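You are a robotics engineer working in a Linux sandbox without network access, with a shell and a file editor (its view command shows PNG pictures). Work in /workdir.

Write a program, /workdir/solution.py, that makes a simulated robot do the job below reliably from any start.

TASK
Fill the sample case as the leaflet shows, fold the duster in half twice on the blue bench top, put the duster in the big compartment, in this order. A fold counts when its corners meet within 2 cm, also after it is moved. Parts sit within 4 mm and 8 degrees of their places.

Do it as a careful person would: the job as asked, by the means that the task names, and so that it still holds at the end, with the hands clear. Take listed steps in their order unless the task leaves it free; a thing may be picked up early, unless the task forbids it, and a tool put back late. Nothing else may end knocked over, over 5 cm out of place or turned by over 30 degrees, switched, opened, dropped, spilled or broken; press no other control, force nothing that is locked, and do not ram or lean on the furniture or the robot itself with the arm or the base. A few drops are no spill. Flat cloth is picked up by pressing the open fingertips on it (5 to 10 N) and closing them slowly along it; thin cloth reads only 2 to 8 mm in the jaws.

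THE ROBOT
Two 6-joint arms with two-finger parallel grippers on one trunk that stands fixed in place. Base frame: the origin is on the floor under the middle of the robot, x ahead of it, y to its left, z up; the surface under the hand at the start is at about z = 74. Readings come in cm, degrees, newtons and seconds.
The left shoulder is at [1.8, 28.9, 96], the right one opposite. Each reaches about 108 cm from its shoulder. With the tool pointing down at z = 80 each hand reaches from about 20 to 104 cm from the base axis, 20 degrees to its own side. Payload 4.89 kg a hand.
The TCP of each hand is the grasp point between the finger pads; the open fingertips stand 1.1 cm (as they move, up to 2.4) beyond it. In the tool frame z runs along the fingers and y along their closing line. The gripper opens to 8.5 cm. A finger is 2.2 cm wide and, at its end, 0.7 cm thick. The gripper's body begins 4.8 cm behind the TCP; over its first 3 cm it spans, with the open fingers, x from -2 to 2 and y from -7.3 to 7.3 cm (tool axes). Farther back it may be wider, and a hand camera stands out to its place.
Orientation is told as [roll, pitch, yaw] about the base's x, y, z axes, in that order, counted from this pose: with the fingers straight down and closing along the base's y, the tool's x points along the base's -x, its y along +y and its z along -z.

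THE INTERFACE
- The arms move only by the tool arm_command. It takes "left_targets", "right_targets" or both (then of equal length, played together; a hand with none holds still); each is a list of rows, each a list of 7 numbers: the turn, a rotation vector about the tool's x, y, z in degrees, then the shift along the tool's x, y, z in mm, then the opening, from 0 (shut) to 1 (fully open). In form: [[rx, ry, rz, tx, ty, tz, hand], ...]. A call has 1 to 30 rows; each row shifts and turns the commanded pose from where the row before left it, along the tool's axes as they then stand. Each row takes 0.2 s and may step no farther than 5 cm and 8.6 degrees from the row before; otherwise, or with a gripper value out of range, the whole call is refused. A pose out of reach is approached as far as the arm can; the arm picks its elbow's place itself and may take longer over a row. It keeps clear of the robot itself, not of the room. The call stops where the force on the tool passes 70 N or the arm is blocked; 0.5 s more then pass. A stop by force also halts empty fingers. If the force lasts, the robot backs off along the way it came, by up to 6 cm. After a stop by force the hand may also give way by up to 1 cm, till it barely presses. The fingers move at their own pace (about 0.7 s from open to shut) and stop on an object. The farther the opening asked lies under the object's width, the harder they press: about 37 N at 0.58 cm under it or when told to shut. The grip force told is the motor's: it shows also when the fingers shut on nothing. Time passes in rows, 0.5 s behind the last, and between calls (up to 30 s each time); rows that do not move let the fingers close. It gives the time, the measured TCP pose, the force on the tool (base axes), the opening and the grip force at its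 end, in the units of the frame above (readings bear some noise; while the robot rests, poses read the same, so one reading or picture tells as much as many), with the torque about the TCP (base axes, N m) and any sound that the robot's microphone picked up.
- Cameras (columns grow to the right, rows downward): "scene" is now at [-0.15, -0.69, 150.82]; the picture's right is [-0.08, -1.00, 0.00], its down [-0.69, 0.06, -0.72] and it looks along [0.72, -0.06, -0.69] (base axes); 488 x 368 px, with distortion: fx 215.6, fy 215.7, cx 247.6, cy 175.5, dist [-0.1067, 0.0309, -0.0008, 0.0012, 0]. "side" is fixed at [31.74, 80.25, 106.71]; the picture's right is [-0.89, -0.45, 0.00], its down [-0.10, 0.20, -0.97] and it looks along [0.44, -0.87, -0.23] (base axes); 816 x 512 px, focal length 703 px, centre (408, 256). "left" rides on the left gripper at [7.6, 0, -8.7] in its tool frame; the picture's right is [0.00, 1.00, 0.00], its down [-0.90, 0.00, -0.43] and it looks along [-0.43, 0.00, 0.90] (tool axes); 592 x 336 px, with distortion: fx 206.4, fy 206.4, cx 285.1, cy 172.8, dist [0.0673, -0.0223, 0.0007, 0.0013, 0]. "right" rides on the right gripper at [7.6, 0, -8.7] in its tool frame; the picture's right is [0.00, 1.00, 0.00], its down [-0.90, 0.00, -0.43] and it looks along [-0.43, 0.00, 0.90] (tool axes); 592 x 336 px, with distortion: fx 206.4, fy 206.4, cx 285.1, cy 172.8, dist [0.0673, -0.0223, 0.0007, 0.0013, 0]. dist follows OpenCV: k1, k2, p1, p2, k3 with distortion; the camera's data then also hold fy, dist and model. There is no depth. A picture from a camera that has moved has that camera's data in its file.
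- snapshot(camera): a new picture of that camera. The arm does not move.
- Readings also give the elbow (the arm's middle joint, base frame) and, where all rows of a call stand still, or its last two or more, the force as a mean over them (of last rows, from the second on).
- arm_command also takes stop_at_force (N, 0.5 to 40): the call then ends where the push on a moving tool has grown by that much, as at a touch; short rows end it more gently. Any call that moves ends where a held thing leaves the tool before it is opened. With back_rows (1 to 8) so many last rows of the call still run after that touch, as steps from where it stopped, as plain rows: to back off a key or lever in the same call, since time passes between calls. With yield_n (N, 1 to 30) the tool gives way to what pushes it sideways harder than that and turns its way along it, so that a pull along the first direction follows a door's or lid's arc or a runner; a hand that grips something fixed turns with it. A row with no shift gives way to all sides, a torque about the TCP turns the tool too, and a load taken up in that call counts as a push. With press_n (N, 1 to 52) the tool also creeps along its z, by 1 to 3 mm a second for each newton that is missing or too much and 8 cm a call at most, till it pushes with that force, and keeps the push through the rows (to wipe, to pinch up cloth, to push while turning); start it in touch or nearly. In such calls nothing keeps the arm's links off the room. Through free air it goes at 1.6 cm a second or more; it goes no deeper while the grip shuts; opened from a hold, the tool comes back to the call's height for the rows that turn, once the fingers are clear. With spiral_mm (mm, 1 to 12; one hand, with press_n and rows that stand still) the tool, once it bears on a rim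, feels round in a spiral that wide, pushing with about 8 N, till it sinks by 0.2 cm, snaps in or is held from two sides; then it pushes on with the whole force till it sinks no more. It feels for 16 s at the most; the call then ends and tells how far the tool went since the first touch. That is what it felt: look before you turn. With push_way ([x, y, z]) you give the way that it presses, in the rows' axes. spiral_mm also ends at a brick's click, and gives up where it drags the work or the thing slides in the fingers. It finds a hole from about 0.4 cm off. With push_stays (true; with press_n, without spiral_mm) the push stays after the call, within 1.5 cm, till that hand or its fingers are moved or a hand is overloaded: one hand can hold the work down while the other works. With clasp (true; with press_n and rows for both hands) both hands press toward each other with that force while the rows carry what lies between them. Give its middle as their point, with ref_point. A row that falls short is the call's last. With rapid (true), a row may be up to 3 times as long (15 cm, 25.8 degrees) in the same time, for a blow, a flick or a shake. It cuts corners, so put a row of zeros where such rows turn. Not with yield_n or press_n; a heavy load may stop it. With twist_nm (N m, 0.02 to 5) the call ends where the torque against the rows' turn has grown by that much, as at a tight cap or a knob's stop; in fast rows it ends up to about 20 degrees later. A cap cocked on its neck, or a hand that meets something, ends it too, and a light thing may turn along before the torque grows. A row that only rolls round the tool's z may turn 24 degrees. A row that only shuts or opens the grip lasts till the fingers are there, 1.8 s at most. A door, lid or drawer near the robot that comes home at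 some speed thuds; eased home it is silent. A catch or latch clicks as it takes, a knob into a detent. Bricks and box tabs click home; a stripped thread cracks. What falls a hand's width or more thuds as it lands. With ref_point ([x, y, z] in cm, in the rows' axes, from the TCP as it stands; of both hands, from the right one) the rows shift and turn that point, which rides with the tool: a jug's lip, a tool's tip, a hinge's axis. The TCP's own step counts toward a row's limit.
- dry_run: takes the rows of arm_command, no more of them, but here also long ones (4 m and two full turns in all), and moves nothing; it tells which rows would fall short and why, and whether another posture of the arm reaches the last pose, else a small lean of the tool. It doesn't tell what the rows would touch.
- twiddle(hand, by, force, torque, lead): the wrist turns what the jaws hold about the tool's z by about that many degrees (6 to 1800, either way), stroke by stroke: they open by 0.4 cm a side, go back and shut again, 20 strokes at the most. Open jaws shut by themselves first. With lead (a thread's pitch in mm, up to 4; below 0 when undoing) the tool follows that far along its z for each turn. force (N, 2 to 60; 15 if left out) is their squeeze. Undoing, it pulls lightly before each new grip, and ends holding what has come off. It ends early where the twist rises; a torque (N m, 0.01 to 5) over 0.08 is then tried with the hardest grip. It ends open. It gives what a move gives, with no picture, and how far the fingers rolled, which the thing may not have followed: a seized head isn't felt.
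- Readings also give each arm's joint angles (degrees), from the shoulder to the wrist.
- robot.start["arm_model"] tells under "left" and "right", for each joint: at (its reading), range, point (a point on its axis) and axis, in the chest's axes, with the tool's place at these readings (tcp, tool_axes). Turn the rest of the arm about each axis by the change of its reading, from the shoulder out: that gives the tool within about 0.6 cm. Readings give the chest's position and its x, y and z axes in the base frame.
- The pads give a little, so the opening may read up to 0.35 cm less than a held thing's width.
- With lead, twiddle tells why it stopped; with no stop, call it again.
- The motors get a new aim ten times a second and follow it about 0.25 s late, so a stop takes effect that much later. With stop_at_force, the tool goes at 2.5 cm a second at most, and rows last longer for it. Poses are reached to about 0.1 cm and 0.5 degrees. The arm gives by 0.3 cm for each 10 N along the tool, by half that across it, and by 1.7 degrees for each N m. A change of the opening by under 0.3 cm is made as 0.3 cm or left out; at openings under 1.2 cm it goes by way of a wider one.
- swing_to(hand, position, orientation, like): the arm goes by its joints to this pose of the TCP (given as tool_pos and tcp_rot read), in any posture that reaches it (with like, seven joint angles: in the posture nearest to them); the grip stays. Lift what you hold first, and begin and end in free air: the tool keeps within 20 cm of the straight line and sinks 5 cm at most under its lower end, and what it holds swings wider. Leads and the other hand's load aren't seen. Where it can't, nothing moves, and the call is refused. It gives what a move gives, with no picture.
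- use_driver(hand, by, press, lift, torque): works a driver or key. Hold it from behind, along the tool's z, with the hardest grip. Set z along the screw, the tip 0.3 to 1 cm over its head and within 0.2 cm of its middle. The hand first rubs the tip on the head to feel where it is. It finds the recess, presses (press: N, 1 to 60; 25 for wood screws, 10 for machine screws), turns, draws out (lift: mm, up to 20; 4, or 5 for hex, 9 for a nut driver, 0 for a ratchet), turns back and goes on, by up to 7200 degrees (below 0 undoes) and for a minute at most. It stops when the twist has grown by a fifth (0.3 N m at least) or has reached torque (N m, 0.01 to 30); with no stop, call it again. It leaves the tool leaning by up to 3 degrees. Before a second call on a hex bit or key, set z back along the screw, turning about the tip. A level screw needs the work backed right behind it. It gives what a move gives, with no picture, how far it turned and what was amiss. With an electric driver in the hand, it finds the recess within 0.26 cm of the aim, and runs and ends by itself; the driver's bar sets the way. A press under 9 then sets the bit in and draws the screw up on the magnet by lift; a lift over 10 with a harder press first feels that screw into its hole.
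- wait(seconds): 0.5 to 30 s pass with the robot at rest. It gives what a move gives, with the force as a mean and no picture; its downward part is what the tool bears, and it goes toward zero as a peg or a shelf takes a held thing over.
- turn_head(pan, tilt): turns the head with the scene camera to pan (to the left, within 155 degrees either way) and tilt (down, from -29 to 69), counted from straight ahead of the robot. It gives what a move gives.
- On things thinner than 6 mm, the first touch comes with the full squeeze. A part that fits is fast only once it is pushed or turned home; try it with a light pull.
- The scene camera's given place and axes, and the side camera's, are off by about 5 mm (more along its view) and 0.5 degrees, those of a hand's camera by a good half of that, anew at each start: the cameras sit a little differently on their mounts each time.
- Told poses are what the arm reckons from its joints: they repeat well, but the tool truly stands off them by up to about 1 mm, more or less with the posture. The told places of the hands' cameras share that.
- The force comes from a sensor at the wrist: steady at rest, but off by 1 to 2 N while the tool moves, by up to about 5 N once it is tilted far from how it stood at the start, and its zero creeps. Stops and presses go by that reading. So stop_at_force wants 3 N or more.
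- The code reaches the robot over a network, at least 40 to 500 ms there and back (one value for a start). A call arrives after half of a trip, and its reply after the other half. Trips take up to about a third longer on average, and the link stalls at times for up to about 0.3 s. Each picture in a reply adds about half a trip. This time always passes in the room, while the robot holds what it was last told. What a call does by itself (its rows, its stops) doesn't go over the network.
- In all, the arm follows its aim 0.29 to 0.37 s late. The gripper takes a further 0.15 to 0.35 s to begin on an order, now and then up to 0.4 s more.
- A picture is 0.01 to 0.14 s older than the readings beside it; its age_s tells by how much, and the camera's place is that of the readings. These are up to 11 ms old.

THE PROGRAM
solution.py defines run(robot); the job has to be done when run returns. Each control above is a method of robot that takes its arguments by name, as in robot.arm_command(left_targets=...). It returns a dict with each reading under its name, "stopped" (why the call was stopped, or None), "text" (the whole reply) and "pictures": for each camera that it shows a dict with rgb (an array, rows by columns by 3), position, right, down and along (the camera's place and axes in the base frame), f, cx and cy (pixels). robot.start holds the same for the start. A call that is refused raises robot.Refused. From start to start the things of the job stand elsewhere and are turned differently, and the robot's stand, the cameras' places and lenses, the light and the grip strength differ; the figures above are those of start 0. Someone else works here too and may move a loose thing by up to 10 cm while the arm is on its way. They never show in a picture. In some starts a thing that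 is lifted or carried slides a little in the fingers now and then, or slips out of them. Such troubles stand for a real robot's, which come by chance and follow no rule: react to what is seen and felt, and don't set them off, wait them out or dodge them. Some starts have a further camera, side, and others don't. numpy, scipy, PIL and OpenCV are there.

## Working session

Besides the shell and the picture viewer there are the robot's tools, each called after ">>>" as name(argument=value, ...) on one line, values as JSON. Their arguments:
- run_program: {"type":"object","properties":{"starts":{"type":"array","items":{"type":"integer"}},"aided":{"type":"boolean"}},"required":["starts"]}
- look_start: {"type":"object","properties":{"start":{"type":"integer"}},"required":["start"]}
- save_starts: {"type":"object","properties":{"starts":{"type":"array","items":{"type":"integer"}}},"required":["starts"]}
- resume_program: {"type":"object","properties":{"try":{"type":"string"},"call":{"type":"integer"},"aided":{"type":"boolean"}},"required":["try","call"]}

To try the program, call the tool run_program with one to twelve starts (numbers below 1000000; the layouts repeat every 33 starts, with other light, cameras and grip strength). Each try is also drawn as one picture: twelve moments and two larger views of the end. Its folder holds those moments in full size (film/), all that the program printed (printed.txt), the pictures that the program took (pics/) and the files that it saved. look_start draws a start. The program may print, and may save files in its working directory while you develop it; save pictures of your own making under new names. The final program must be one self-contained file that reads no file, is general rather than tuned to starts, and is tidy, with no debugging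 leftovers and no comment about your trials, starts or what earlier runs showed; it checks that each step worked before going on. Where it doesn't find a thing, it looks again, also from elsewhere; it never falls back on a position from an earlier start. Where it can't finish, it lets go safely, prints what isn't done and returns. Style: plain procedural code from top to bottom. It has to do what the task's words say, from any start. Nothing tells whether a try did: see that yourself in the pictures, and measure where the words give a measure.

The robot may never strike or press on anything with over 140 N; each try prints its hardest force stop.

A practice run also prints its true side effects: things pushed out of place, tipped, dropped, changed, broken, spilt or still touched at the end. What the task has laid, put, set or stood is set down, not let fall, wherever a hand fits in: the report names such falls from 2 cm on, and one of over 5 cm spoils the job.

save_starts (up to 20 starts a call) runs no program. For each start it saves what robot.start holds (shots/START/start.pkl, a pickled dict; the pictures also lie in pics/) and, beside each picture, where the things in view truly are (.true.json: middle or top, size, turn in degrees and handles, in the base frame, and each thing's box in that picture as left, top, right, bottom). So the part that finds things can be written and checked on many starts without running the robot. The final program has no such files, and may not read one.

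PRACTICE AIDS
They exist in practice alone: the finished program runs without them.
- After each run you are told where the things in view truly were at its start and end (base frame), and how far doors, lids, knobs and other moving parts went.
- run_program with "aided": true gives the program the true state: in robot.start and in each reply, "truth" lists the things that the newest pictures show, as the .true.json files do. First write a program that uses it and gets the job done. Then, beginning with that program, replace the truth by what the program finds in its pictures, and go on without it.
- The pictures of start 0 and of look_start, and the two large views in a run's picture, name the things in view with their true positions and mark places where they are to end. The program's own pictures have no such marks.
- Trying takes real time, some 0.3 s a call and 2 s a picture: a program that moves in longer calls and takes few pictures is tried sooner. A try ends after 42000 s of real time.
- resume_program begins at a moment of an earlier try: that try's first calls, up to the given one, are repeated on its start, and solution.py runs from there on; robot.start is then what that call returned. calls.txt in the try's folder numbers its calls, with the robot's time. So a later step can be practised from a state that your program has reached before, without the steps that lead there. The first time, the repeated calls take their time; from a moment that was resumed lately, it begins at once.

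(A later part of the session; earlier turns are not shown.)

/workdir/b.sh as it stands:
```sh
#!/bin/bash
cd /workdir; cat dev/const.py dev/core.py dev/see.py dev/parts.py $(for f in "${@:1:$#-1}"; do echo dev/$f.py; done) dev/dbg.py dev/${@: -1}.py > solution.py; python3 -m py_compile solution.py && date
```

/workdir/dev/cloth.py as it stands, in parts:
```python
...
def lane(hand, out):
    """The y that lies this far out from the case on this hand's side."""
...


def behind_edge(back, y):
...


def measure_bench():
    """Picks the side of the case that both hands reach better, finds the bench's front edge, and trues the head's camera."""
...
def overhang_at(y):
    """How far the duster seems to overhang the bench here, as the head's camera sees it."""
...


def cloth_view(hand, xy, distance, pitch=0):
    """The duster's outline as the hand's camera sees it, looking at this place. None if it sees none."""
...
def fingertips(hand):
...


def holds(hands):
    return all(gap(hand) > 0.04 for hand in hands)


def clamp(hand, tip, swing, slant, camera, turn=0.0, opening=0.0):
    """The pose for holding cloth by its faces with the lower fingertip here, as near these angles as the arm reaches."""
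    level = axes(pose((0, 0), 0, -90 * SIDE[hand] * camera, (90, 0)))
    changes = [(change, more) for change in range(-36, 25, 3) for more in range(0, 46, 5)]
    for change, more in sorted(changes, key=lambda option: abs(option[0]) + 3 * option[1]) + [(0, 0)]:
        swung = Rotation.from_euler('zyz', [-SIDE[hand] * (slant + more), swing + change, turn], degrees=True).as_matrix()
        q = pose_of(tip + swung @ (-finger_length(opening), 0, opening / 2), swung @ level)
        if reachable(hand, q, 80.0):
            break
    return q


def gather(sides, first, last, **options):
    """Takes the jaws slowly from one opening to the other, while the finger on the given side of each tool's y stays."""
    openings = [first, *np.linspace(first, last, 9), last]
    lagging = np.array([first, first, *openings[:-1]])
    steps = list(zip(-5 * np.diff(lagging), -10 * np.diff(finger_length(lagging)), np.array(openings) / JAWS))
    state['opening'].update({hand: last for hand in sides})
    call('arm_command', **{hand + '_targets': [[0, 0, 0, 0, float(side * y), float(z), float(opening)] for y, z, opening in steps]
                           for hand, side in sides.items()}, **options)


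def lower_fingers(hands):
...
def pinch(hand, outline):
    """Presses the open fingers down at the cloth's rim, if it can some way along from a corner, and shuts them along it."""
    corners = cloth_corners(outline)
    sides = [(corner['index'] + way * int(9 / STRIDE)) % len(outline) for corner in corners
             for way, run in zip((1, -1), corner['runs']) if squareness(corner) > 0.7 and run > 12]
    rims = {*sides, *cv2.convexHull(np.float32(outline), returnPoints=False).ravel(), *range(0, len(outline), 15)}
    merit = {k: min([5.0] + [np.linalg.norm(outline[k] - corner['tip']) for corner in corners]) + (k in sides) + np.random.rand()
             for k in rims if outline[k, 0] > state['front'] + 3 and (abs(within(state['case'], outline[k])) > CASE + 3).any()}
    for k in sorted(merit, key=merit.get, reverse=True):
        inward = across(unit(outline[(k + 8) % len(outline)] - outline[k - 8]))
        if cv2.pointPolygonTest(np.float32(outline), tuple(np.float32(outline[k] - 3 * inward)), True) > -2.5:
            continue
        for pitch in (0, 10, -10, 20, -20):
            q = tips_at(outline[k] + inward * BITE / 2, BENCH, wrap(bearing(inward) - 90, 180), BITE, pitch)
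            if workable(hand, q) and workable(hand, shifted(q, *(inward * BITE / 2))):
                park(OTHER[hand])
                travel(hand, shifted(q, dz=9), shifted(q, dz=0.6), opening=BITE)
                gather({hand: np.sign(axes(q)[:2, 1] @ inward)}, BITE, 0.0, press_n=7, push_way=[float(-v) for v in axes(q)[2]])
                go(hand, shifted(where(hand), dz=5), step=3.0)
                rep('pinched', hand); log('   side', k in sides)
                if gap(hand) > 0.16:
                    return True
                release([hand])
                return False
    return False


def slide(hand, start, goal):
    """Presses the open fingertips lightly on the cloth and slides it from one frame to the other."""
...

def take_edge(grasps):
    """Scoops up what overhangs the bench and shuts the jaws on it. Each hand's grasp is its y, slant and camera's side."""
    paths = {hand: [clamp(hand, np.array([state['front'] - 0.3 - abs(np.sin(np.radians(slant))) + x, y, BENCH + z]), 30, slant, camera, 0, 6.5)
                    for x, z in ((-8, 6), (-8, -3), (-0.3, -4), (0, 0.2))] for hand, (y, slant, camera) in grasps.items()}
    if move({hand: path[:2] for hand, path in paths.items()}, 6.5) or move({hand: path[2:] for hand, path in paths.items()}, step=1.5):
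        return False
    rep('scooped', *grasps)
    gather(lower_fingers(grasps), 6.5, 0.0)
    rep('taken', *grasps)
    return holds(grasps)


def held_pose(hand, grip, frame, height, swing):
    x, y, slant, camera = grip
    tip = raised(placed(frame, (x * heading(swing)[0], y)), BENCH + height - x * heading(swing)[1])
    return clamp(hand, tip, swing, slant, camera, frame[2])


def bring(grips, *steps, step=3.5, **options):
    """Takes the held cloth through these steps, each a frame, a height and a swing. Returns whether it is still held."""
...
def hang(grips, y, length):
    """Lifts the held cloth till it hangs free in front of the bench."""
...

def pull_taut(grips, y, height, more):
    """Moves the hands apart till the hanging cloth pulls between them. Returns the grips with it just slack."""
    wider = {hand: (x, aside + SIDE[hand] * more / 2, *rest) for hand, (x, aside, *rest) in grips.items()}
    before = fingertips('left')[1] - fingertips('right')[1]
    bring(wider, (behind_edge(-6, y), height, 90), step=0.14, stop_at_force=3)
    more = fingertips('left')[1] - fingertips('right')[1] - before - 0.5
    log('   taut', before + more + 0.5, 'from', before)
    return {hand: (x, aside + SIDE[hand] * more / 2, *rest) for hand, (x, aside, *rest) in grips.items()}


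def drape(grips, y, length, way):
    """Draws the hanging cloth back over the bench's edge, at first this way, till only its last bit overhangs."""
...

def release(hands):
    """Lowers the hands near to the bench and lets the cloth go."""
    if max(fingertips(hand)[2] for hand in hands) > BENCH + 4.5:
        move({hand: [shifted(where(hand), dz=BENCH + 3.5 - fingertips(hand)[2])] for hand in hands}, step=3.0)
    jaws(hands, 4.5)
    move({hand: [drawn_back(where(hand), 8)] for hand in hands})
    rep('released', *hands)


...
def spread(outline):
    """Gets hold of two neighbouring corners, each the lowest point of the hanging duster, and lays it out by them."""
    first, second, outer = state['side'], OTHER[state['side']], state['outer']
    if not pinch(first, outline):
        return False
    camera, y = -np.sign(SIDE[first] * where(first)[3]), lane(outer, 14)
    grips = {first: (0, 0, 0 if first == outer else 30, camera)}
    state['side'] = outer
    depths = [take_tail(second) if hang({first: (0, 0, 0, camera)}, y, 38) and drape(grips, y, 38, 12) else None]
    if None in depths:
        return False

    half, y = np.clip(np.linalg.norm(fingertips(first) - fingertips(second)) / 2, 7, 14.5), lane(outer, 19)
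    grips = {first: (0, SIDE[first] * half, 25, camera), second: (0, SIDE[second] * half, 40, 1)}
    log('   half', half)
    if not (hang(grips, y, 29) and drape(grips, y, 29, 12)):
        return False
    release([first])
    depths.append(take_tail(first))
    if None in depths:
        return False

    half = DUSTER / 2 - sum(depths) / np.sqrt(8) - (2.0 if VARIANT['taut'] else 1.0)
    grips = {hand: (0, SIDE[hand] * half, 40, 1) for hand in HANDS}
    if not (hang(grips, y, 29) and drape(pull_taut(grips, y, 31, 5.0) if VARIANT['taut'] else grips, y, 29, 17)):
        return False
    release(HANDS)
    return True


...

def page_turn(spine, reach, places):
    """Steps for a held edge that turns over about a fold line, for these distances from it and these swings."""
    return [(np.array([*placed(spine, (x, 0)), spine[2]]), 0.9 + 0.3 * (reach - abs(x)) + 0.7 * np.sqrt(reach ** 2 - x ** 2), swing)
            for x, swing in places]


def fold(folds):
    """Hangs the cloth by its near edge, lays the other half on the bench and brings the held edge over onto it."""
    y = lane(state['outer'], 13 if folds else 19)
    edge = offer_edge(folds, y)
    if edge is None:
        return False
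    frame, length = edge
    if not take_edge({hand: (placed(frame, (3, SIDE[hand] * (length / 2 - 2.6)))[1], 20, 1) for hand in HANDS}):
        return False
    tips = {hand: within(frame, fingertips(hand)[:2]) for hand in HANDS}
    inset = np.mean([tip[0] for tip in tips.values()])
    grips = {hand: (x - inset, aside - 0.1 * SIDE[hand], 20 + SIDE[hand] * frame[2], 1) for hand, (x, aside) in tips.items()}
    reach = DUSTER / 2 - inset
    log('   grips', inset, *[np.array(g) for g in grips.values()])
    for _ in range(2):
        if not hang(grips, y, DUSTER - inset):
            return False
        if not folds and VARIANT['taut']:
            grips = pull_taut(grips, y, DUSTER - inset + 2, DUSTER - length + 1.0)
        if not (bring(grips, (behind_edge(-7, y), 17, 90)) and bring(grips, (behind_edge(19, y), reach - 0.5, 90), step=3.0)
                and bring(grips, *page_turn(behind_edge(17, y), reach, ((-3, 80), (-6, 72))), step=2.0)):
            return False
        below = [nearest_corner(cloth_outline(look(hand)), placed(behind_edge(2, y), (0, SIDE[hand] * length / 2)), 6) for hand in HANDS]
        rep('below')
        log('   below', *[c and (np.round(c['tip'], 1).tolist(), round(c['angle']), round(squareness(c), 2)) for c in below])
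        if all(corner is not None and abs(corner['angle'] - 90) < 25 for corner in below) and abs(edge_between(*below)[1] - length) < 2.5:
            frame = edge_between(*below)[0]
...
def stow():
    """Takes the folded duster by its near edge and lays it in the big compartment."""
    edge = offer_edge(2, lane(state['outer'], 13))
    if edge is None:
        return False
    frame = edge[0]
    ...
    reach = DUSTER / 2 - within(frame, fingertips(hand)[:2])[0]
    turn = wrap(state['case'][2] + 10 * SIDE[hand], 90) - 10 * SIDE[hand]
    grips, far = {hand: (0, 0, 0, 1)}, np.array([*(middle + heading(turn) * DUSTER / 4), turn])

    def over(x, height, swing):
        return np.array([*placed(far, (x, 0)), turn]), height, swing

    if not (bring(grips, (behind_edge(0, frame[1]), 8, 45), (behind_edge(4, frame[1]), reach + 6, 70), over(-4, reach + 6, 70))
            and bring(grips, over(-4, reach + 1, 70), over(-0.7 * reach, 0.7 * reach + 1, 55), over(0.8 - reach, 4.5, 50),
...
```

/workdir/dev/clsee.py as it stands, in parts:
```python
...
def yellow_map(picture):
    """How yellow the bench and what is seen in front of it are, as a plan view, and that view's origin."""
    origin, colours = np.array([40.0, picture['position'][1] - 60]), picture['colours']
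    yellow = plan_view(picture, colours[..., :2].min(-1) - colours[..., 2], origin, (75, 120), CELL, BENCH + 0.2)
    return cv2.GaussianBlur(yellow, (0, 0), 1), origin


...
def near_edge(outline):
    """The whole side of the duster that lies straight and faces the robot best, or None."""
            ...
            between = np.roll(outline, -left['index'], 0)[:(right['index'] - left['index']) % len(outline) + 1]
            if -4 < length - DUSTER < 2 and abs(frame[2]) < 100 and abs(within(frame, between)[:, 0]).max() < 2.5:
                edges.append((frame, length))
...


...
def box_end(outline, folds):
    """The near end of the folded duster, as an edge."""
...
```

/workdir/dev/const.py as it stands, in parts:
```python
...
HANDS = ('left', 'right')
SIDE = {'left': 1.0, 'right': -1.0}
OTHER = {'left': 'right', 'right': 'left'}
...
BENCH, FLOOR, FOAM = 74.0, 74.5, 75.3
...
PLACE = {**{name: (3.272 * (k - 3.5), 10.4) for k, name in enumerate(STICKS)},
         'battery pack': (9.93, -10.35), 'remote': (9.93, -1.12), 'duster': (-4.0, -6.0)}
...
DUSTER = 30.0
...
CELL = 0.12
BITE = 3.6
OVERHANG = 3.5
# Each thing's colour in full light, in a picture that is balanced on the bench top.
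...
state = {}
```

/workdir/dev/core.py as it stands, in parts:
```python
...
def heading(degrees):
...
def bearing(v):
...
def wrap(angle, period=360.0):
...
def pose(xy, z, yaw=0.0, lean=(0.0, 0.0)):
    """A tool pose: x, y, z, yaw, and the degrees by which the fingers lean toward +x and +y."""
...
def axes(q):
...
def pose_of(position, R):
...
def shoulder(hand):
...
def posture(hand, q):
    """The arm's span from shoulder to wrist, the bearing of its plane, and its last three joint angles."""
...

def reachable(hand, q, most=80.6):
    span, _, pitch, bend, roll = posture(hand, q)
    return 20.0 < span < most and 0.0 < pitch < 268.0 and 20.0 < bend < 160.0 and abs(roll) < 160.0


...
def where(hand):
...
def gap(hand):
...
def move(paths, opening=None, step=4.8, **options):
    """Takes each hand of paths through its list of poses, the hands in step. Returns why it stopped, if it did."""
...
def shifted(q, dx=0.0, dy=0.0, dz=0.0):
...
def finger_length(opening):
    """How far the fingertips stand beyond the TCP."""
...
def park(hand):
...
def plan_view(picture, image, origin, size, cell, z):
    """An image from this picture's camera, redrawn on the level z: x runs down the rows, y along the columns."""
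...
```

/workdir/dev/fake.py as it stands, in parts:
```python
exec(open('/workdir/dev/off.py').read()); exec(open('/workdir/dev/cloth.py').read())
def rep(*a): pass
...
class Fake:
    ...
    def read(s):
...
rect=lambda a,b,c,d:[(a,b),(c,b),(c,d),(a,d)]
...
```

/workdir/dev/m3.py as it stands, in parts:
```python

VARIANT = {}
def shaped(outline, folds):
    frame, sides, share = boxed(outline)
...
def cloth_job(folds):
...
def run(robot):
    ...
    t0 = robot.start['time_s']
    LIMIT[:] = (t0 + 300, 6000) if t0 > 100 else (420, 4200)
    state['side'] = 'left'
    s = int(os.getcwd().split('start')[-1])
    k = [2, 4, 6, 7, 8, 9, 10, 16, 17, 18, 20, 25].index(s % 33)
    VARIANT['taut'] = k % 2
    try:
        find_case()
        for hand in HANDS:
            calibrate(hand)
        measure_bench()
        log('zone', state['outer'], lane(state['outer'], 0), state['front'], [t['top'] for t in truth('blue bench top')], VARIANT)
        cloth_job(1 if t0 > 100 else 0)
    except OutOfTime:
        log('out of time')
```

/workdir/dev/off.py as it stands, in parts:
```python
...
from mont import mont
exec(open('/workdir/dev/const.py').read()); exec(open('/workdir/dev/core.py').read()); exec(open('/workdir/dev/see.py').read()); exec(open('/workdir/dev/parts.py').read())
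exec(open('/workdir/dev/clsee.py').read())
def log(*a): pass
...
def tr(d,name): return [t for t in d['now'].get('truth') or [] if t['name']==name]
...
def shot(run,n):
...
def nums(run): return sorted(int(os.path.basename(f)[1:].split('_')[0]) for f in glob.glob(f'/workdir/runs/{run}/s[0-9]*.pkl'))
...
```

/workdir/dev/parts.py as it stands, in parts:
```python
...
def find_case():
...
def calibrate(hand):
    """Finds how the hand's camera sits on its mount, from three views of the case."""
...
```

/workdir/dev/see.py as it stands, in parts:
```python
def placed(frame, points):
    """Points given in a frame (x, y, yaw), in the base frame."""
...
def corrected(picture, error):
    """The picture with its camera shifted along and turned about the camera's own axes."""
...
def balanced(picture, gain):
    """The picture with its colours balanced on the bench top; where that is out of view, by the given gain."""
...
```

View /workdir/tmp/a.png

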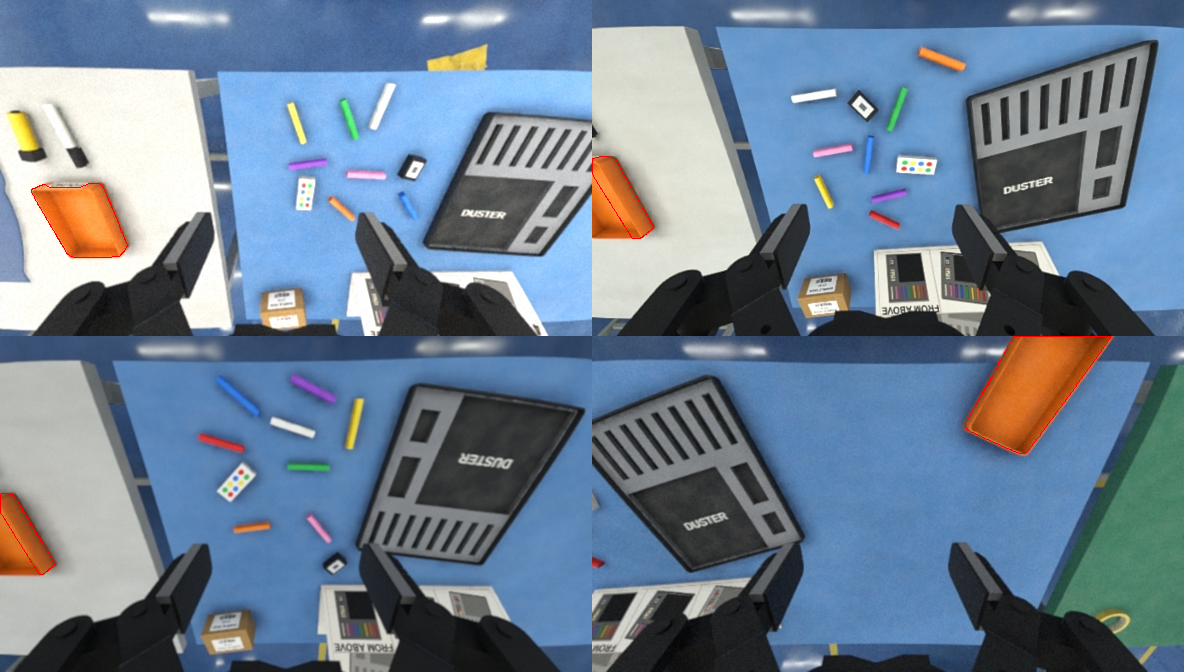

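```bash
cd /workdir; cat > dev/t19.py <<'E'
exec(open('/workdir/dev/off.py').read())
import collections
for run in sorted(os.listdir('runs')):
    if not run.startswith('013'): continue
    out=collections.defaultdict(list)
    for n in nums(run)[::4]:
        d=shot(run,n); p=d['pic']; yellow,origin=yellow_map(p)
        col=plan_view(p,p['colours'],origin,(75,120),CELL,74.2)
        for c in cv2.findContours(np.uint8(yellow>30),cv2.RETR_EXTERNAL,cv2.CHAIN_APPROX_NONE)[0]:
            A=cv2.contourArea(c)*CELL**2
            if A<40: continue
            m=np.zeros(yellow.shape,np.uint8); cv2.drawContours(m,[c],0,1,-1); R,G,B=cv2.mean(col,m)[:3]
            xy=origin+CELL*c[:,0,::-1].mean(0); t=tr(d,'duster')
            isd=bool(t) and np.linalg.norm(xy-t[0]['centre'][:2])<14
            out[(d['cam']=='scene',isd)].append((xy[0],xy[1]-(d['case'][1] if d['case'] is not None else 0),A,(R-G)/(G-B),G-B))
    print(run)
    for k,v in out.items():
        v=np.array(v)
        if k[1]: print('   duster',k[0],len(v),'ratio',v[:,3].min().round(2),v[:,3].max().round(2),'G-B',v[:,4].min().round(),v[:,4].max().round())
        else:
            v=v[(v[:,0]<115)&(v[:,0]>50)&(v[:,3]<0.8)]
            if len(v): print('   other',k[0],np.round(v[:4],1).tolist())
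E
python3 dev/t19.py; python3 - <<'E'
import json,glob
for s in (0,1,2,3,20):
    t=json.load(open(glob.glob(f'/workdir/shots/{s}/pics/*scene.true.json')[0]))
    t=t if isinstance(t,list) else t.get('things',t)
    print(s,[(x['name'],x.get('centre',x.get('top')),x.get('size')) for x in t if x['name'] not in('neon sample','remote','battery pack')][:7])
E
```

```text
013_start10
   duster False 6 ratio 0.01 0.13 G-B 87.0 120.0
   duster True 8 ratio 0.09 0.23 G-B 82.0 120.0
   other True [[55.2, 20.5, 84.3, 0.1, 46.9], [54.6, 20.4, 88.9, 0.1, 49.0], [54.6, 20.4, 92.4, 0.1, 51.1], [54.6, 20.4, 88.7, 0.1, 48.4]]
013_start16
   duster False 5 ratio 0.01 0.18 G-B 97.0 123.0
   duster True 11 ratio 0.18 0.22 G-B 89.0 118.0
   other True [[51.8, 30.2, 75.8, 0.1, 48.8], [51.8, 30.2, 79.2, 0.1, 52.1], [51.8, 30.2, 77.7, 0.1, 51.3], [51.8, 30.2, 79.3, 0.1, 52.5]]
013_start17
   duster False 4 ratio 0.09 0.17 G-B 101.0 123.0
   duster True 9 ratio 0.15 0.21 G-B 96.0 139.0
   other True [[54.7, 21.1, 90.5, 0.1, 50.4], [54.8, 20.7, 93.9, 0.1, 51.9], [54.8, 20.7, 93.0, 0.1, 51.7], [54.8, 20.7, 93.4, 0.1, 51.7]]
013_start18
   duster False 4 ratio 0.11 0.16 G-B 97.0 121.0
   duster True 9 ratio 0.1 0.21 G-B 83.0 123.0
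   other True [[51.9, 25.0, 72.8, 0.1, 45.4], [51.7, 25.2, 74.7, 0.1, 46.8], [51.7, 25.2, 72.9, 0.1, 45.2], [51.7, 25.2, 77.2, 0.1, 50.0]]
013_start2
   duster False 1 ratio 0.05 0.05 G-B 96.0 96.0
   duster True 6 ratio 0.1 0.23 G-B 85.0 106.0
   other True [[55.2, 21.8, 70.6, 0.1, 42.4], [54.8, 21.8, 77.4, 0.1, 44.3], [54.8, 21.9, 77.7, 0.1, 44.8], [54.8, 21.9, 77.4, 0.1, 44.6]]
013_start20
   duster False 5 ratio 0.19 0.21 G-B 107.0 134.0
   duster True 11 ratio 0.18 0.23 G-B 95.0 124.0
   other True [[52.3, 31.9, 65.6, 0.1, 44.2], [52.3, 31.9, 69.9, 0.1, 47.8], [52.3, 31.9, 70.4, 0.1, 47.8], [52.3, 31.9, 66.5, 0.1, 44.8]]
013_start25
   duster False 4 ratio 0.07 0.22 G-B 105.0 132.0
   duster True 9 ratio 0.15 0.21 G-B 84.0 129.0
   other True [[55.2, 20.8, 80.3, 0.1, 45.5], [54.7, 21.7, 82.7, 0.1, 46.0], [54.7, 21.7, 86.6, 0.0, 50.5], [54.7, 21.7, 84.8, 0.1, 47.6]]
013_start4
   duster False 4 ratio 0.17 0.23 G-B 99.0 126.0
   duster True 10 ratio 0.06 0.17 G-B 89.0 131.0
   other True [[51.8, 17.5, 71.8, 0.1, 45.1], [51.6, 18.0, 75.8, 0.0, 47.0], [51.6, 17.9, 55.9, -0.1, 45.2], [51.6, 18.0, 79.8, 0.0, 52.1]]
013_start6
   duster False 5 ratio 0.19 0.22 G-B 102.0 126.0
   duster True 6 ratio 0.13 0.22 G-B 86.0 115.0
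   other True [[50.9, 18.7, 85.1, 0.1, 54.4], [51.5, 19.3, 85.6, 0.1, 54.9], [51.6, 19.3, 87.6, 0.1, 60.5], [51.5, 19.3, 79.5, 0.1, 51.8]]
013_start7
   duster False 2 ratio 0.18 0.2 G-B 97.0 130.0
   duster True 6 ratio 0.17 1.47 G-B 60.0 114.0
   other True [[52.0, 23.5, 67.2, 0.1, 42.4], [51.5, 23.4, 67.6, 0.1, 43.2], [51.5, 23.5, 68.2, 0.1, 43.1], [51.5, 23.4, 66.9, 0.1, 42.8]]
013_start8
   duster False 2 ratio -0.04 0.09 G-B 100.0 110.0
   duster True 11 ratio 0.1 0.22 G-B 76.0 130.0
   other True [[52.6, 20.6, 73.9, 0.0, 48.3], [52.1, 19.7, 86.1, 0.1, 55.7], [52.0, 19.7, 75.3, 0.1, 49.0], [52.0, 19.7, 73.8, 0.1, 47.4]]
013_start9
   duster False 4 ratio -0.05 0.17 G-B 89.0 117.0
   duster True 11 ratio 0.08 0.18 G-B 74.0 131.0
   other True [[51.1, 17.3, 71.4, 0.0, 45.4], [51.7, 16.4, 81.9, 0.1, 52.2], [51.7, 16.4, 82.2, 0.1, 52.8], [51.7, 16.4, 78.3, 0.1, 49.8]]
0 [('sample case', [81.7, 0.9, 75.1], [29.0, 33.0, 2.2]), ('duster', [82.5, 32.8, 76.4], None), ('blue bench top', [94.0, 10.0, 74.0], [134.0, 66.0]), ('big compartment', [87.2, 5.7, 74.5], [19.6, 19.6])]
1 [('sample case', [77.6, 3.5, 75.1], [29.0, 33.0, 2.2]), ('duster', [82.9, 30.2, 75.7], None), ('blue bench top', [94.0, 10.0, 74.0], [134.0, 66.0]), ('big compartment', [82.1, 9.2, 74.5], [19.6, 19.6])]
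2 [('sample case', [87.3, -7.3, 75.1], [29.0, 33.0, 2.2]), ('duster', [81.3, 24.0, 75.8], None), ('blue bench top', [99.0, 0.0, 74.0], [134.0, 66.0]), ('big compartment', [93.0, -11.7, 74.5], [19.6, 19.6])]
3 [('sample case', [83.3, 12.6, 75.1], [29.0, 33.0, 2.2]), ('duster', [77.5, 35.8, 75.7], None), ('blue bench top', [94.0, 20.0, 74.0], [134.0, 66.0]), ('big compartment', [77.5, 16.9, 74.5], [19.6, 19.6])]
20 [('sample case', [80.4, -29.0, 75.1], [29.0, 33.0, 2.2]), ('duster', [76.4, 4.1, 75.7], None), ('blue bench top', [94.0, -20.0, 74.0], [134.0, 66.0]), ('big compartment', [74.3, -25.1, 74.5], [19.6, 19.6])]
```

```bash
cd /workdir; cp dev/cloth.py dev/cloth_v3.py; python3 - <<'E'
import re
def sub(f,a,b):
    s=open(f).read(); assert s.count(a)==1,(f,a,s.count(a)); open(f,'w').write(s.replace(a,b))
c='dev/cloth.py'
sub('dev/core.py','''def reachable(hand, q, most=80.6):
    span, _, pitch, bend, roll = posture(hand, q)
    return 20.0 < span < most''','''def reachable(hand, q, most=80.6, least=20.0):
    span, _, pitch, bend, roll = posture(hand, q)
    return least < span < most''')
sub(c,"if reachable(hand, q, 80.0):","if reachable(hand, q, 80.0, 23.5):")
sub(c,"return all(gap(hand) > 0.04 for hand in hands)","return all(0.04 < gap(hand) < 2.0 for hand in hands)")
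sub(c,"if gap(hand) > 0.16:","if 0.13 < gap(hand) < 2.0:")
sub('dev/clsee.py','''    origin, colours = np.array([40.0, picture['position'][1] - 60]), picture['colours']
    yellow = plan_view(picture, colours[..., :2].min(-1) - colours[..., 2], origin, (75, 120), CELL, BENCH + 0.2)
    return cv2.GaussianBlur(yellow, (0, 0), 1), origin''','''    origin, (red, green, blue) = np.array([40.0, picture['position'][1] - 60]), cv2.split(picture['colours'])
    yellow = plan_view(picture, np.min([red, green, 2 * green - red + 40], 0) - blue, origin, (75, 120), CELL, BENCH + 0.2)
    return cv2.GaussianBlur(yellow, (0, 0), 1), origin''')
sub('dev/clsee.py',"abs(frame[2]) < 100 and","abs(frame[2]) < 45 and")
sub('dev/const.py',"OVERHANG = 3.5","OVERHANG = 2.8")
s=open(c).read()
a=s.index('def take_edge'); b=s.index('def held_pose')
s=s[:a]+'''def take_edge(grasps):
    """Scoops up what overhangs the bench and shuts the jaws on it. Each hand's grasp is its y, slant and camera's side."""
    paths = {hand: [clamp(hand, np.array([state['front'] - 0.3 - abs(np.sin(np.radians(slant))) + x, y, BENCH + z]), 30, slant, camera, 0, 6.5)
                    for x, z in ((-7, 6), (-7, -3), (-0.3, -4), (0, 0.2))] for hand, (y, slant, camera) in grasps.items()}
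    for part, step in ((slice(2), 4.8), (slice(2, 4), 1.5)):
        if (move({hand: path[part] for hand, path in paths.items()}, 6.5, step)
                or any(np.linalg.norm(where(hand)[:3] - path[part][-1][:3]) > 0.8 for hand, path in paths.items())):
            rep('scoop failed', *grasps)
            return False
    rep('scooped', *grasps)
    gather(lower_fingers(grasps), 6.5, 0.0)
    rep('taken', *grasps)
    return holds(grasps)


'''+s[b:]
a=s.index('def pull_taut'); b=s.index('def release')
s=s[:a]+'''def drape(grips, y, length, way, wanted=(2.5, 4.3)):
    """Draws the hanging cloth back over the bench's edge, at first this way, till it seems to overhang as wanted."""
    def comfortable(hand, back):
        q = held_pose(hand, grips[hand], behind_edge(back, y), 9, 90)
        return reachable(hand, q) and axes(q)[0, 2] < 0.6 and q[0] < 96

    most = next((back for back in range(34, 10, -1) if all(comfortable(hand, back) for hand in grips)), 10)
    steps = [(behind_edge(-7, y), 14, 90)]
    for _ in range(10):
        if not bring(grips, *steps, (behind_edge(min(way, most), y), 6 + max(way - most, 0) / 0.7, 90), step=3.5):
            return False
        overhang = overhang_at(y)
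        if overhang is None:
            return False
        excess = overhang - np.mean(wanted)
        rep('head'); log('   excess', way, excess)
        if wanted[0] < overhang < wanted[1]:
            return True
        if excess > 0:
            steps, way = [], way + max(0.75 * excess, 1.0, 1.35 * excess - 2.2)
        elif way > 3 and hang(grips, y, length):
            steps, way = [(behind_edge(-7, y), 14, 90)], max(way + excess - 1.5, 3)
        else:
            break
    return False


'''+s[b:]
a=s.index("    half = DUSTER / 2 - sum(depths)"); b=s.index('def page_turn')
s=s[:a]+'''    half = DUSTER / 2 - sum(depths) / np.sqrt(8) - 1.0
    grips = {hand: (0, SIDE[hand] * half, 40, 1) for hand in HANDS}
    if not (hang(grips, y, 29) and drape(grips, y, 29, 25, (-9.0, -0.3))):
        return False
    release(HANDS)
    return True


# ---------------------------------------------------------------- folding and stowing the duster

def offer_edge(folds, y):
    """Slides the cloth till the edge by which it is to be taken overhangs the bench. Returns the y of its ends, or None."""
    hand = state['outer']
    for _ in range(4):
        outline = cloth_view(hand, behind_edge(12, y), 40)
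        edge = None if outline is None else box_end(outline, folds) if folds else near_edge(outline)
        log('   edge', *(edge or [None]))
        if edge is None:
            return None
        frame, length = edge
        clear = placed(frame, [(0, length / 2), (0, -length / 2)])[:, 0].min() > state['front'] - 0.7
        ready = clear and abs(frame[2]) < 25
        inside = DUSTER / 2 if abs(frame[2]) > 25 else 5.0 if ready else 8.0
        goal = behind_edge(-OVERHANG if ready else 3, lane(hand, 19) if abs(frame[2]) > 25 else y)
        slide(hand, np.array([*placed(frame, (inside, 0)), frame[2]]), goal + (inside, 0, 0))
        outline = cloth_view(hand, behind_edge(6, y), 34, 5) if ready else None
        if outline is not None and outline[:, 0].min() < state['front']:
            crossings = outline[abs(outline[:, 0] - state['front'] - 0.5) < 0.5, 1]
            ends = {'left': crossings.max(), 'right': crossings.min()}
            seen = [state['front'] - outline[abs(outline[:, 1] - end + 2.6 * SIDE[side]) < 1.1, 0].min() for side, end in ends.items()]
            log('   offered', ends, np.array(seen))
            if min(seen) > 1.2 and max(seen) < OVERHANG + 1.0 and abs(np.ptp(crossings) - length) < 1.5:
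                return ends
    return None


'''+s[b:]
a=s.index("    edge = offer_edge(folds, y)"); b=s.index("        if not (bring(grips, (behind_edge(-7, y), 17, 90))")
s=s[:a]+'''    ends = offer_edge(folds, y)
    if ends is None or not take_edge({hand: (ends[hand] - 2.6 * SIDE[hand], 20, 1) for hand in HANDS}):
        return False
    length = ends['left'] - ends['right']
    inset = OVERHANG + np.mean([fingertips(hand)[0] for hand in HANDS]) - state['front']
    grips = {hand: (0, SIDE[hand] * (length / 2 - 2.6), 20, 1) for hand in HANDS}
    reach = DUSTER / 2 - inset
    log('   grips', inset, *[np.array(g) for g in grips.values()])
    for _ in range(2):
        if not hang(grips, y, DUSTER - inset):
            return False
'''+s[b:]
a=s.index("    edge = offer_edge(2, lane"); b=s.index("    turn = wrap(state['case'][2] + 10")
s=s[:a]+'''    ends = offer_edge(2, lane(state['outer'], 13))
    if ends is None:
        return False
    middle, y = placed(state['case'], PLACE['duster']), np.mean([*ends.values()])
    hand = min(HANDS, key=lambda hand: np.linalg.norm(middle - shoulder(hand)[:2]))
    park(OTHER[hand])
    if not take_edge({hand: (y, 0, 1)}):
        return False
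    reach = DUSTER / 2 - OVERHANG + state['front'] - fingertips(hand)[0]
'''+s[b:]
s=s.replace("behind_edge(0, frame[1]), 8, 45), (behind_edge(4, frame[1])","behind_edge(0, y), 8, 45), (behind_edge(4, y)")
open(c,'w').write(s)
sub('dev/m3.py','''    s = int(os.getcwd().split('start')[-1])
    k = [2, 4, 6, 7, 8, 9, 10, 16, 17, 18, 20, 25].index(s % 33)
    VARIANT['taut'] = k % 2
    try:
        find_case()
        for hand in HANDS:
            calibrate(hand)
        measure_bench()
''','''    s = int(os.getcwd().split('start')[-1])
    try:
        if t0 > 100:
            import glob
            fs = sorted(glob.glob('/workdir/runs/*_start%d/s0[012]?_scene.pkl' % s))
            d = pickle.load(open([f for f in fs if os.path.dirname(f) == os.path.dirname(fs[-1])][1], 'rb'))
            state.update(error=d['error'], front=d['front'], case=d['case'])
            state['outer'] = state['side'] = 'left' if lane('left', 0) < -lane('right', 4) else 'right'
            state['floor'] = cv2.dilate(np.maximum(yellow_map(balanced(corrected(d['pic'], d['error']['scene']), np.ones(3, np.float32)))[0], 0), np.ones((5, 41)))
            state['floor'][int((state['front'] - 41) / CELL):] = 0
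        else:
            find_case()
            for hand in HANDS:
                calibrate(hand)
            measure_bench()
''')
sub('dev/m3.py',"cloth_job(1 if t0 > 100 else 0)","cloth_job(FIRST if t0 > 100 else 0)")
sub('dev/m3.py',"VARIANT = {}","VARIANT = {}\nFIRST = 0")
sub('dev/m3.py',"(t0 + 300, 6000)","(t0 + 260, 3000)")
E
cat dev/t14.py; sed -n 1,77p dev/fake.py | cut -c1-220; sed -n 74,80p runs/013_start9/calls.txt | cut -c1-100; ls runs/013_start9 | head -30
```

```text
exec(open('/workdir/dev/fake.py').read())
for cfg in (('left',21,58),('left',15,63),('right',15,58),('right',13,63),('right',-6,58),('left',-14,58)):
    f=setup(*cfg); o=state['outer']; print(cfg); T=lambda n,r:print(' ',n,r,round(f.t))
    f.poly=[('left',rect(18,8,32,22)),(o,wedge(-11,14)),(o,wedge(-8,14)),(o,wedge(-6,14)),(o,wedge(-3.7,14)),(o,wedge(-3.7,14)),
            (o,wedge(-9,19)),(o,wedge(-1,19)),(o,wedge(-3.7,19)),(o,wedge(-3.7,19)),(o,rect(-7,4,22,34)),(o,rect(-3.5,4,26.5,34))]
    T('spread',spread(find_duster())); put_down()
    f.poly=[(o,rect(-1,4,29,34)),(o,rect(-3.5,4,26.5,34)),(o,rect(2,4,16,34))]; T('fold',fold(0))
    f.poly=[(o,rect(2,4,17,34)),(o,rect(3,11.5,33,26.5)),(o,rect(-3.5,5.5,26.5,20.5)),(o,rect(2,5.5,16,20.5))]; T('fold2',fold(1))
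    f.poly=[(o,rect(2,5.5,17,20.5)),(o,rect(-3.5,5.5,11.5,20.5))]; T('stow',stow())
    put_down()
exec(open('/workdir/dev/off.py').read()); exec(open('/workdir/dev/cloth.py').read())
def rep(*a): pass
VARIANT={'taut':1}
base=shot('006_start16',46)['pic']
def links(hand,q):
    R=axes(q); span,plane,pitch,bend,roll=posture(hand,q); n=np.append(across(heading(plane)),0); f=np.append(heading(plane),0); S=shoulder(hand); off=-SIDE[hand]
    w3=q[:3]-24.2*R[:,2]; link=unit(np.cross(R[:,2],n)); w2=w3-10*link; w1=w2-13.4*off*n
    v=w1-S; a=np.arccos(v[2]/span)-np.arccos(np.clip((span**2+42.5**2-39.2**2)/(85*span),-1,1)); E=S+42.5*(np.sin(a)*f+[0,0,np.cos(a)])
    cam=q[:3]+R@CAMERA
    return {'upper':(S+13.8*off*n,E+13.8*off*n,6),'elbow':(E,E+13.8*off*n,6),'fore':(E,w1,4.5),'w1':(w1,w2,4.2),'w2':(w2-4*link,w3+4*link,4.2),'w3':(w3-3*R[:,2],q[:3]-10*R[:,2],4.0),'fing':(q[:3]-8*R[:,2],q[:3]+1*R[:,2],
def clear(qs):
    A,B=(links(h,qs[h]) for h in HANDS); best=(99,)
    for a,(p,q,r) in A.items():
        P=np.linspace(p,q,12)
        for b,(s,t,u) in B.items():
            d=np.linalg.norm(P[:,None]-np.linspace(s,t,12)[None],axis=-1).min()-r-u
            if d<best[0]: best=(round(d,1),a,b)
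    return best
def bench_clear(hand,q):
    best=(99,)
    for a,(p,t,r) in links(hand,q).items():
        if a=='fing': continue
        for x in np.linspace(p,t,8):
            d=np.hypot(max(state['front']-x[0],0),max(x[2]-74,0))-r
            if (abs(within(state['case'],x[:2]))<CASE+r).all(): d=min(d,x[2]-76.7-r)
            if d<best[0]: best=(round(d,1),a)
    return best
class Fake:
    def __init__(s):
        s.R={h:DOWN.copy() for h in HANDS}; s.p={h:np.array([55.,30*SIDE[h],104]) for h in HANDS}; s.g={h:8.5 for h in HANDS}; s.t=0; s.poly=None; s.n=0
    def read(s):
        o={'stopped':None,'time_s':s.t}
        for h in HANDS:
            o[h+'_tool_pos']=list(s.p[h]); o[h+'_tcp_rot']=list(Rotation.from_matrix(s.R[h]@DOWN).as_euler('xyz',degrees=True)); o[h+'_finger_gap']=max(s.g[h],0.25); o[h+'_wrist_force']=[0,0,0]
        return o
    def arm_command(s,**k):
        import inspect
        who='/'.join([f.function for f in inspect.stack(0)[2:7] if f.function not in('move','go','<module>','<lambda>')][::-1])
        s.n+=1; n=max(len(k.get(h+'_targets') or []) for h in HANDS); assert n<=30; bad={}; near=(99,); bn=(99,); J={}
        for i in range(n):
            for h in HANDS:
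                if not k.get(h+'_targets'): continue
                r=np.array(k[h+'_targets'][i]); assert np.linalg.norm(r[:3])<=8.6 and np.linalg.norm(r[3:6])<=50 and 0<=r[6]<=1,r
                s.p[h]=s.p[h]+s.R[h]@r[3:6]/10; s.R[h]=s.R[h]@Rotation.from_rotvec(r[:3],degrees=True).as_matrix(); s.g[h]=r[6]*8.5
                q=pose_of(s.p[h],s.R[h]); P=posture(h,q)
                if not(15<P[0]<81.2 and P[2]<272 and 12<P[3]<168 and abs(P[4])<170): bad[h]=(q,np.array(P))
                if h in J and abs(np.array(P[1:])-J[h]).max()>30: bad[h+' fast']=(q,np.array(P[1:])-J[h])
                J[h]=np.array(P[1:]); bn=min(bn,bench_clear(h,q))
            near=min(near,clear({h:pose_of(s.p[h],s.R[h]) for h in HANDS}))
        for h,b in bad.items(): print('   unreachable',who,h,*b)
        if near[0]<3: print('   arms near',who,near,len(s.poly),s.p['left'],s.p['right'])
        if bn[0]<1.2: print('   bench near',who,bn)
        for h in HANDS:
            if 'press_n' in k and k.get(h+'_targets'): s.p[h][2]-=0.5
        s.t+=0.2*n+0.9; return s.read()
    def snapshot(s,camera):
        pic={k:base[k] for k in ('f','fy','cx','cy','dist')}
        if camera=='scene':
            pic.update(position=np.array([0,0,151.]),right=np.array([0,-1.,0]),down=unit([-.69,0,-.72]),along=unit([.72,0,-.69]))
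            side,P=s.poly[0]; tip=np.array([state['front']-3,lane(side,P[0][1]),74]); best=(99,)
            for h in HANDS:
                for a,(p,t,r) in links(h,pose_of(s.p[h],s.R[h])).items():
                    best=min(best,(round(np.linalg.norm(np.linspace(p,t,15)[:,None]-np.linspace(pic['position'],tip,60)[None],axis=-1).min()-r,1),h,a))
            if best[0]<6: print('   sight',best,len(s.poly))
        else:
            R=s.R[camera]; pic.update(position=s.p[camera]+R@CAMERA,right=R@[0,1,0],down=R@unit([-.9,0,-.43]),along=R@unit([-.43,0,.9]))
        rgb=np.zeros((336,592,3),np.uint8); rgb[:]=(100,147,200)
        v,u=np.indices((336,592)); xy=unproject(pic,np.stack([u,v],-1),74.2).reshape(336,592,2)
        side,P=s.poly.pop(0) if len(s.poly)>1 else s.poly[0]; P=np.array([(state['front']+b,lane(side,o)) for b,o in P]); P=P[::int(np.sign(cv2.contourArea(np.float32(P),True)))]
        m=np.all([(xy-a)@across(b-a)>0 for a,b in zip(P,np.roll(P,-1,0))],0); rgb[m]=(240,215,80)
        s.t+=0.5; return {**s.read(),'pictures':{camera:{**pic,'rgb':rgb}}}
def setup(outer,margin,front):
    f=Fake(); state.update(robot=f,now=f.read(),error={h:np.zeros(6) for h in (*HANDS,'scene')},floor=0,gain={h:np.ones(3,np.float32) for h in (*HANDS,'scene')},opening={h:8.5 for h in HANDS},
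        outer=outer,side='left',front=front,case=np.array([front+21,SIDE[outer]*(margin-14.5),90.]))
    return f
rect=lambda a,b,c,d:[(a,b),(c,b),(c,d),(a,d)]
wedge=lambda b,o:[(b,o),(b+10,o-10),(b+36,o),(b+10,o+10)]
74 136.1 s snapshot
75 137.3 s arm_command
76 137.4 s snapshot
77 138.6 s arm_command
78 140.4 s arm_command
79 141.6 s arm_command
80 145.2 s arm_command
calls.txt
film
film.png
log.txt
pics
printed.txt
s003_right.pkl
s006_left.pkl
s008_left.pkl
s010_left.pkl
s013_right.pkl
s015_right.pkl
s017_right.pkl
s020_left.pkl
s022_scene.pkl
s023_scene.pkl
s025_left.pkl
s032_scene.pkl
s036_scene.pkl
s038_scene.pkl
s040_scene.pkl
s041_scene.pkl
s048_scene.pkl
s052_scene.pkl
s054_scene.pkl
s056_scene.pkl
s060_scene.pkl
s068_scene.pkl
s070_scene.pkl
s072_scene.pkl
```

```bash
cd /workdir; python3 - <<'E'
def sub(f,a,b):
    s=open(f).read(); assert s.count(a)==1,(f,a,s.count(a)); open(f,'w').write(s.replace(a,b))
c='dev/cloth.py'
sub(c,"def drape(grips, y, length, way, wanted=(2.5, 4.3)):","def drape(grips, y, length, way, wanted=3.4):")
sub(c,"till it seems to overhang as wanted","till it seems to overhang as far as wanted")
sub(c,"excess = overhang - np.mean(wanted)","excess = overhang - wanted")
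sub(c,"if wanted[0] < overhang < wanted[1]:","if abs(excess) < 0.9:")
sub(c,'''drape(grips, y, 29, 25, (-9.0, -0.3))):
        return False''','''drape(grips, y, 29, 19, 3.1)) or fingertips(outer)[0] < state['front'] + 12:
        return False''')
s=open(c).read()
a=s.index('def offer_edge'); b=s.index('def page_turn')
s=s[:a]+'''def offer_edge(folds, y):
    """Slides the cloth till the edge by which it is to be taken overhangs the bench. Returns the y of its ends, or None."""
    hand = state['outer']
    for _ in range(6):
        outline = cloth_view(hand, behind_edge(5, y), 38)
        edge = None if outline is None else box_end(outline, folds) if folds else near_edge(outline)
        log('   edge', *(edge or [None]))
        if edge is None:
            return None
        frame, length = edge
        overhangs = np.array([state['front'] - outline[abs(outline[:, 1] - aside) < 1.1, 0].min()
                              for aside in placed(frame, [(0, length / 2 - 2.6), (0, 2.6 - length / 2)])[:, 1]])
        log('   overhangs', overhangs)
        if abs(frame[2]) < 6 and 1.2 < overhangs.min() and overhangs.max() < OVERHANG + 0.8:
            crossings = outline[abs(outline[:, 0] - state['front'] - 0.5) < 0.5, 1]
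            return {'left': crossings.max(), 'right': crossings.min()}
        if abs(frame[2]) > 25:
            inside, goal = DUSTER / 2, behind_edge(3, lane(hand, 19))
        else:
            inside, goal = (8.0, behind_edge(3, y)) if overhangs.max() > 0.7 else (5.0, behind_edge(-OVERHANG, y))
        slide(hand, np.array([*placed(frame, (inside, 0)), frame[2]]), goal + (inside, 0, 0))
    return None


'''+s[b:]
open(c,'w').write(s)
s=open('dev/t14.py').read().replace("rect(-7,4,22,34)),(o,rect(-3.5,4,26.5,34))","rect(-7,4,22,34)),(o,rect(-3.1,4,26.5,34))").replace("(o,rect(-1,4,29,34)),(o,rect(-3.5","(o,rect(1,4,29,34)),(o,rect(-2.5").replace("rect(-3.5,5.5","rect(-2.5,5.5")
open('dev/t14.py','w').write(s)
sub('dev/fake.py',"not(15<P[0]<81.2","not(20.3<P[0]<81.2")
E
python3 dev/t14.py 2>&1 | cut -c1-200
```

```text
('left', 21, 58)
  spread True 80
  fold True 131
  fold2 True 195
   unreachable stow/take_edge left [  51.27   34.99   77.96 -107.92   48.57  -39.64] [ 19.63  40.12 227.07 150.83 136.4 ]
  stow True 238
('left', 15, 63)
  spread True 80
  fold True 131
  fold2 True 194
  stow True 240
('right', 15, 58)
  spread True 84
  fold True 135
  fold2 True 198
  stow True 240
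('right', 13, 63)
  spread True 80
  fold True 131
  fold2 True 194
  stow True 236
('right', -6, 58)
  spread True 81
  fold True 131
  fold2 True 194
  stow True 239
('left', -14, 58)
  spread True 84
  fold True 134
  fold2 True 197
  stow True 242
```

```bash
cd /workdir; python3 - <<'E'
def sub(f,a,b):
    s=open(f).read(); assert s.count(a)==1,(f,a,s.count(a)); open(f,'w').write(s.replace(a,b))
c='dev/cloth.py'
s=open(c).read()
a=s.index('def clamp'); b=s.index('def gather')
s=s[:a]+'''def clamp(hand, tips, swing, slant, camera, turn=0.0, opening=0.0):
    """Poses for holding cloth by its faces with the lower fingertip at these places, as near these angles as the arm reaches."""
    level = axes(pose((0, 0), 0, -90 * SIDE[hand] * camera, (90, 0)))
    changes = [(change, more) for change in range(-36, 25, 3) for more in range(0, 46, 5)]
    for change, more in sorted(changes, key=lambda option: abs(option[0]) + 3 * option[1]) + [(0, 0)]:
        swung = Rotation.from_euler('zyz', [-SIDE[hand] * (slant + more), swing + change, turn], degrees=True).as_matrix()
        path = [pose_of(tip + swung @ (-finger_length(opening), 0, opening / 2), swung @ level) for tip in tips]
        if all(reachable(hand, q, 80.0, 22.5) for q in path):
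            break
    return path


'''+s[b:]
a=s.index("    paths = {hand: [clamp("); b=s.index("    for part, step in ((slice")
s=s[:a]+'''    paths = {}
    for hand, (y, slant, camera) in grasps.items():
        tips = [(state['front'] + x, y, BENCH + z) for x, z in ((-7.5, 6), (-7.5, -3), (-0.55, -4), (-0.25, 0.2))]
        paths[hand] = [shifted(q, -1.1 * abs(axes(q)[0, 0])) for q in clamp(hand, np.array(tips), 30, slant, camera, 0, 6.5)]
'''+s[b:]
s=s.replace("return clamp(hand, tip, swing, slant, camera, frame[2])","return clamp(hand, [tip], swing, slant, camera, frame[2])[0]")
a=s.index("    turn = wrap(state['case'][2] + 10"); b=s.index("    def over(")
s=s[:a]+'''    slant = np.degrees(np.arcsin(-SIDE[hand] * axes(where(hand))[1, 2]))
    outward = bearing(middle - shoulder(hand)[:2]) + SIDE[hand] * slant
    turn = outward + wrap(state['case'][2] - outward, 90)
    grips, far = {hand: (0, 0, slant, 1)}, np.array([*(middle + heading(turn) * DUSTER / 4), turn])
    log('   stow', hand, reach, slant, turn, middle)

'''+s[b:]
open(c,'w').write(s)
E
python3 dev/t14.py 2>&1 | cut -c1-200; ./b.sh clsee cloth m3; sed -n 80,84p runs/013_start9/calls.txt
```

```text
('left', 21, 58)
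   bench near spread/take_tail/take_edge (np.float64(0.4), 'cam')
  spread True 79
  fold True 130
   bench near fold/take_edge (np.float64(0.4), 'cam')
  fold2 True 194
   bench near stow/take_edge (np.float64(-0.7), 'cam')
   bench near stow/bring (np.float64(-0.6), 'cam')
   bench near stow/let_lie/gather (np.float64(-0.6), 'cam')
   bench near stow/let_lie (np.float64(0.7), 'cam')
  stow True 237
('left', 15, 63)
  spread True 80
  fold True 131
  fold2 True 194
  stow True 240
('right', 15, 58)
   bench near spread/take_tail/take_edge (np.float64(-1.7), 'cam')
  spread True 81
  fold True 131
   bench near fold/take_edge (np.float64(-0.7), 'cam')
  fold2 True 194
  stow True 237
('right', 13, 63)
  spread True 80
  fold True 130
  fold2 True 193
  stow True 236
('right', -6, 58)
  spread True 80
   bench near fold/take_edge (np.float64(-0.7), 'cam')
  fold True 130
  fold2 True 192
  stow True 237
('left', -14, 58)
  spread True 80
  fold True 131
  fold2 True 193
  stow True 239
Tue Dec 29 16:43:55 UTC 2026
80 145.2 s arm_command
81 149.5 s arm_command
82 152.6 s arm_command
83 152.7 s snapshot
84 155.2 s arm_command
```

>>> resume_program(try="013_start9", call=83, aided=true)

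```text
start 9: the program ran to its end; ended at 414 s after 122 calls; force stops 0; side effects: sc cloth is still touched; picture: runs/014_start9/film.png
truly, at the start (base frame, cm): sample case middle [82.2, 0.7, 75.1], turned -91.0 degrees; neon sample middle [75.7, -24.8, 74.8], turned 7.0 degrees; neon sample middle [66.3, -45.3, 74.8], turned 176.0 degrees; neon sample middle [75.2, -40.6, 74.8], turned -144.0 degrees; neon sample middle [61.9, -50.4, 74.8], turned 179.0 degrees; neon sample middle [80.1, -49.2, 74.8], turned 79.0 degrees; neon sample middle [65.2, -24.2, 74.8], turned 57.0 degrees; neon sample middle [94.0, -47.8, 74.8], turned 108.0 degrees; neon sample middle [67.5, -32.6, 74.8], turned -106.0 degrees; remote middle [96.4, -31.5, 74.8], turned 67.0 degrees; battery pack middle [88.5, -19.8, 75.1], turned -175.0 degrees; duster middle [82.9, 25.2, 75.7], its own corners [[76.9, 32.6, 76.3], [81.6, 28.3, 74.1], [95.3, 20.2, 74.1], [80.9, 33.0, 76.2]], 27% lying open; blue bench top top [94.0, 5.0, 74.0], turned -90.0 degrees; big compartment top [76.2, 4.8, 74.5], turned -91.0 degrees
truly, at the end (base frame, cm): sample case middle [82.2, 0.7, 75.1], turned -91.0 degrees; neon sample middle [75.7, -24.8, 74.8], turned 7.0 degrees; neon sample middle [66.3, -45.3, 74.8], turned 176.0 degrees; neon sample middle [75.2, -40.6, 74.8], turned -144.0 degrees; neon sample middle [61.9, -50.4, 74.8], turned 179.0 degrees; neon sample middle [80.1, -49.2, 74.8], turned 79.0 degrees; neon sample middle [65.2, -24.2, 74.8], turned 57.0 degrees; neon sample middle [94.0, -47.8, 74.8], turned 108.0 degrees; neon sample middle [67.5, -32.6, 74.8], turned -106.0 degrees; remote middle [96.4, -31.5, 74.8], turned 67.0 degrees; battery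 pack middle [88.5, -19.8, 75.1], turned -175.0 degrees; duster middle [70.5, 30.5, 75.4], its own corners [[65.4, 34.7, 76.9], [73.0, 28.0, 74.5], [60.7, 25.7, 74.5], [55.5, 34.2, 70.8]], 45% lying open; blue bench top top [94.0, 5.0, 74.0], turned -90.0 degrees; big compartment top [76.2, 4.8, 74.5], turned -91.0 degrees
```

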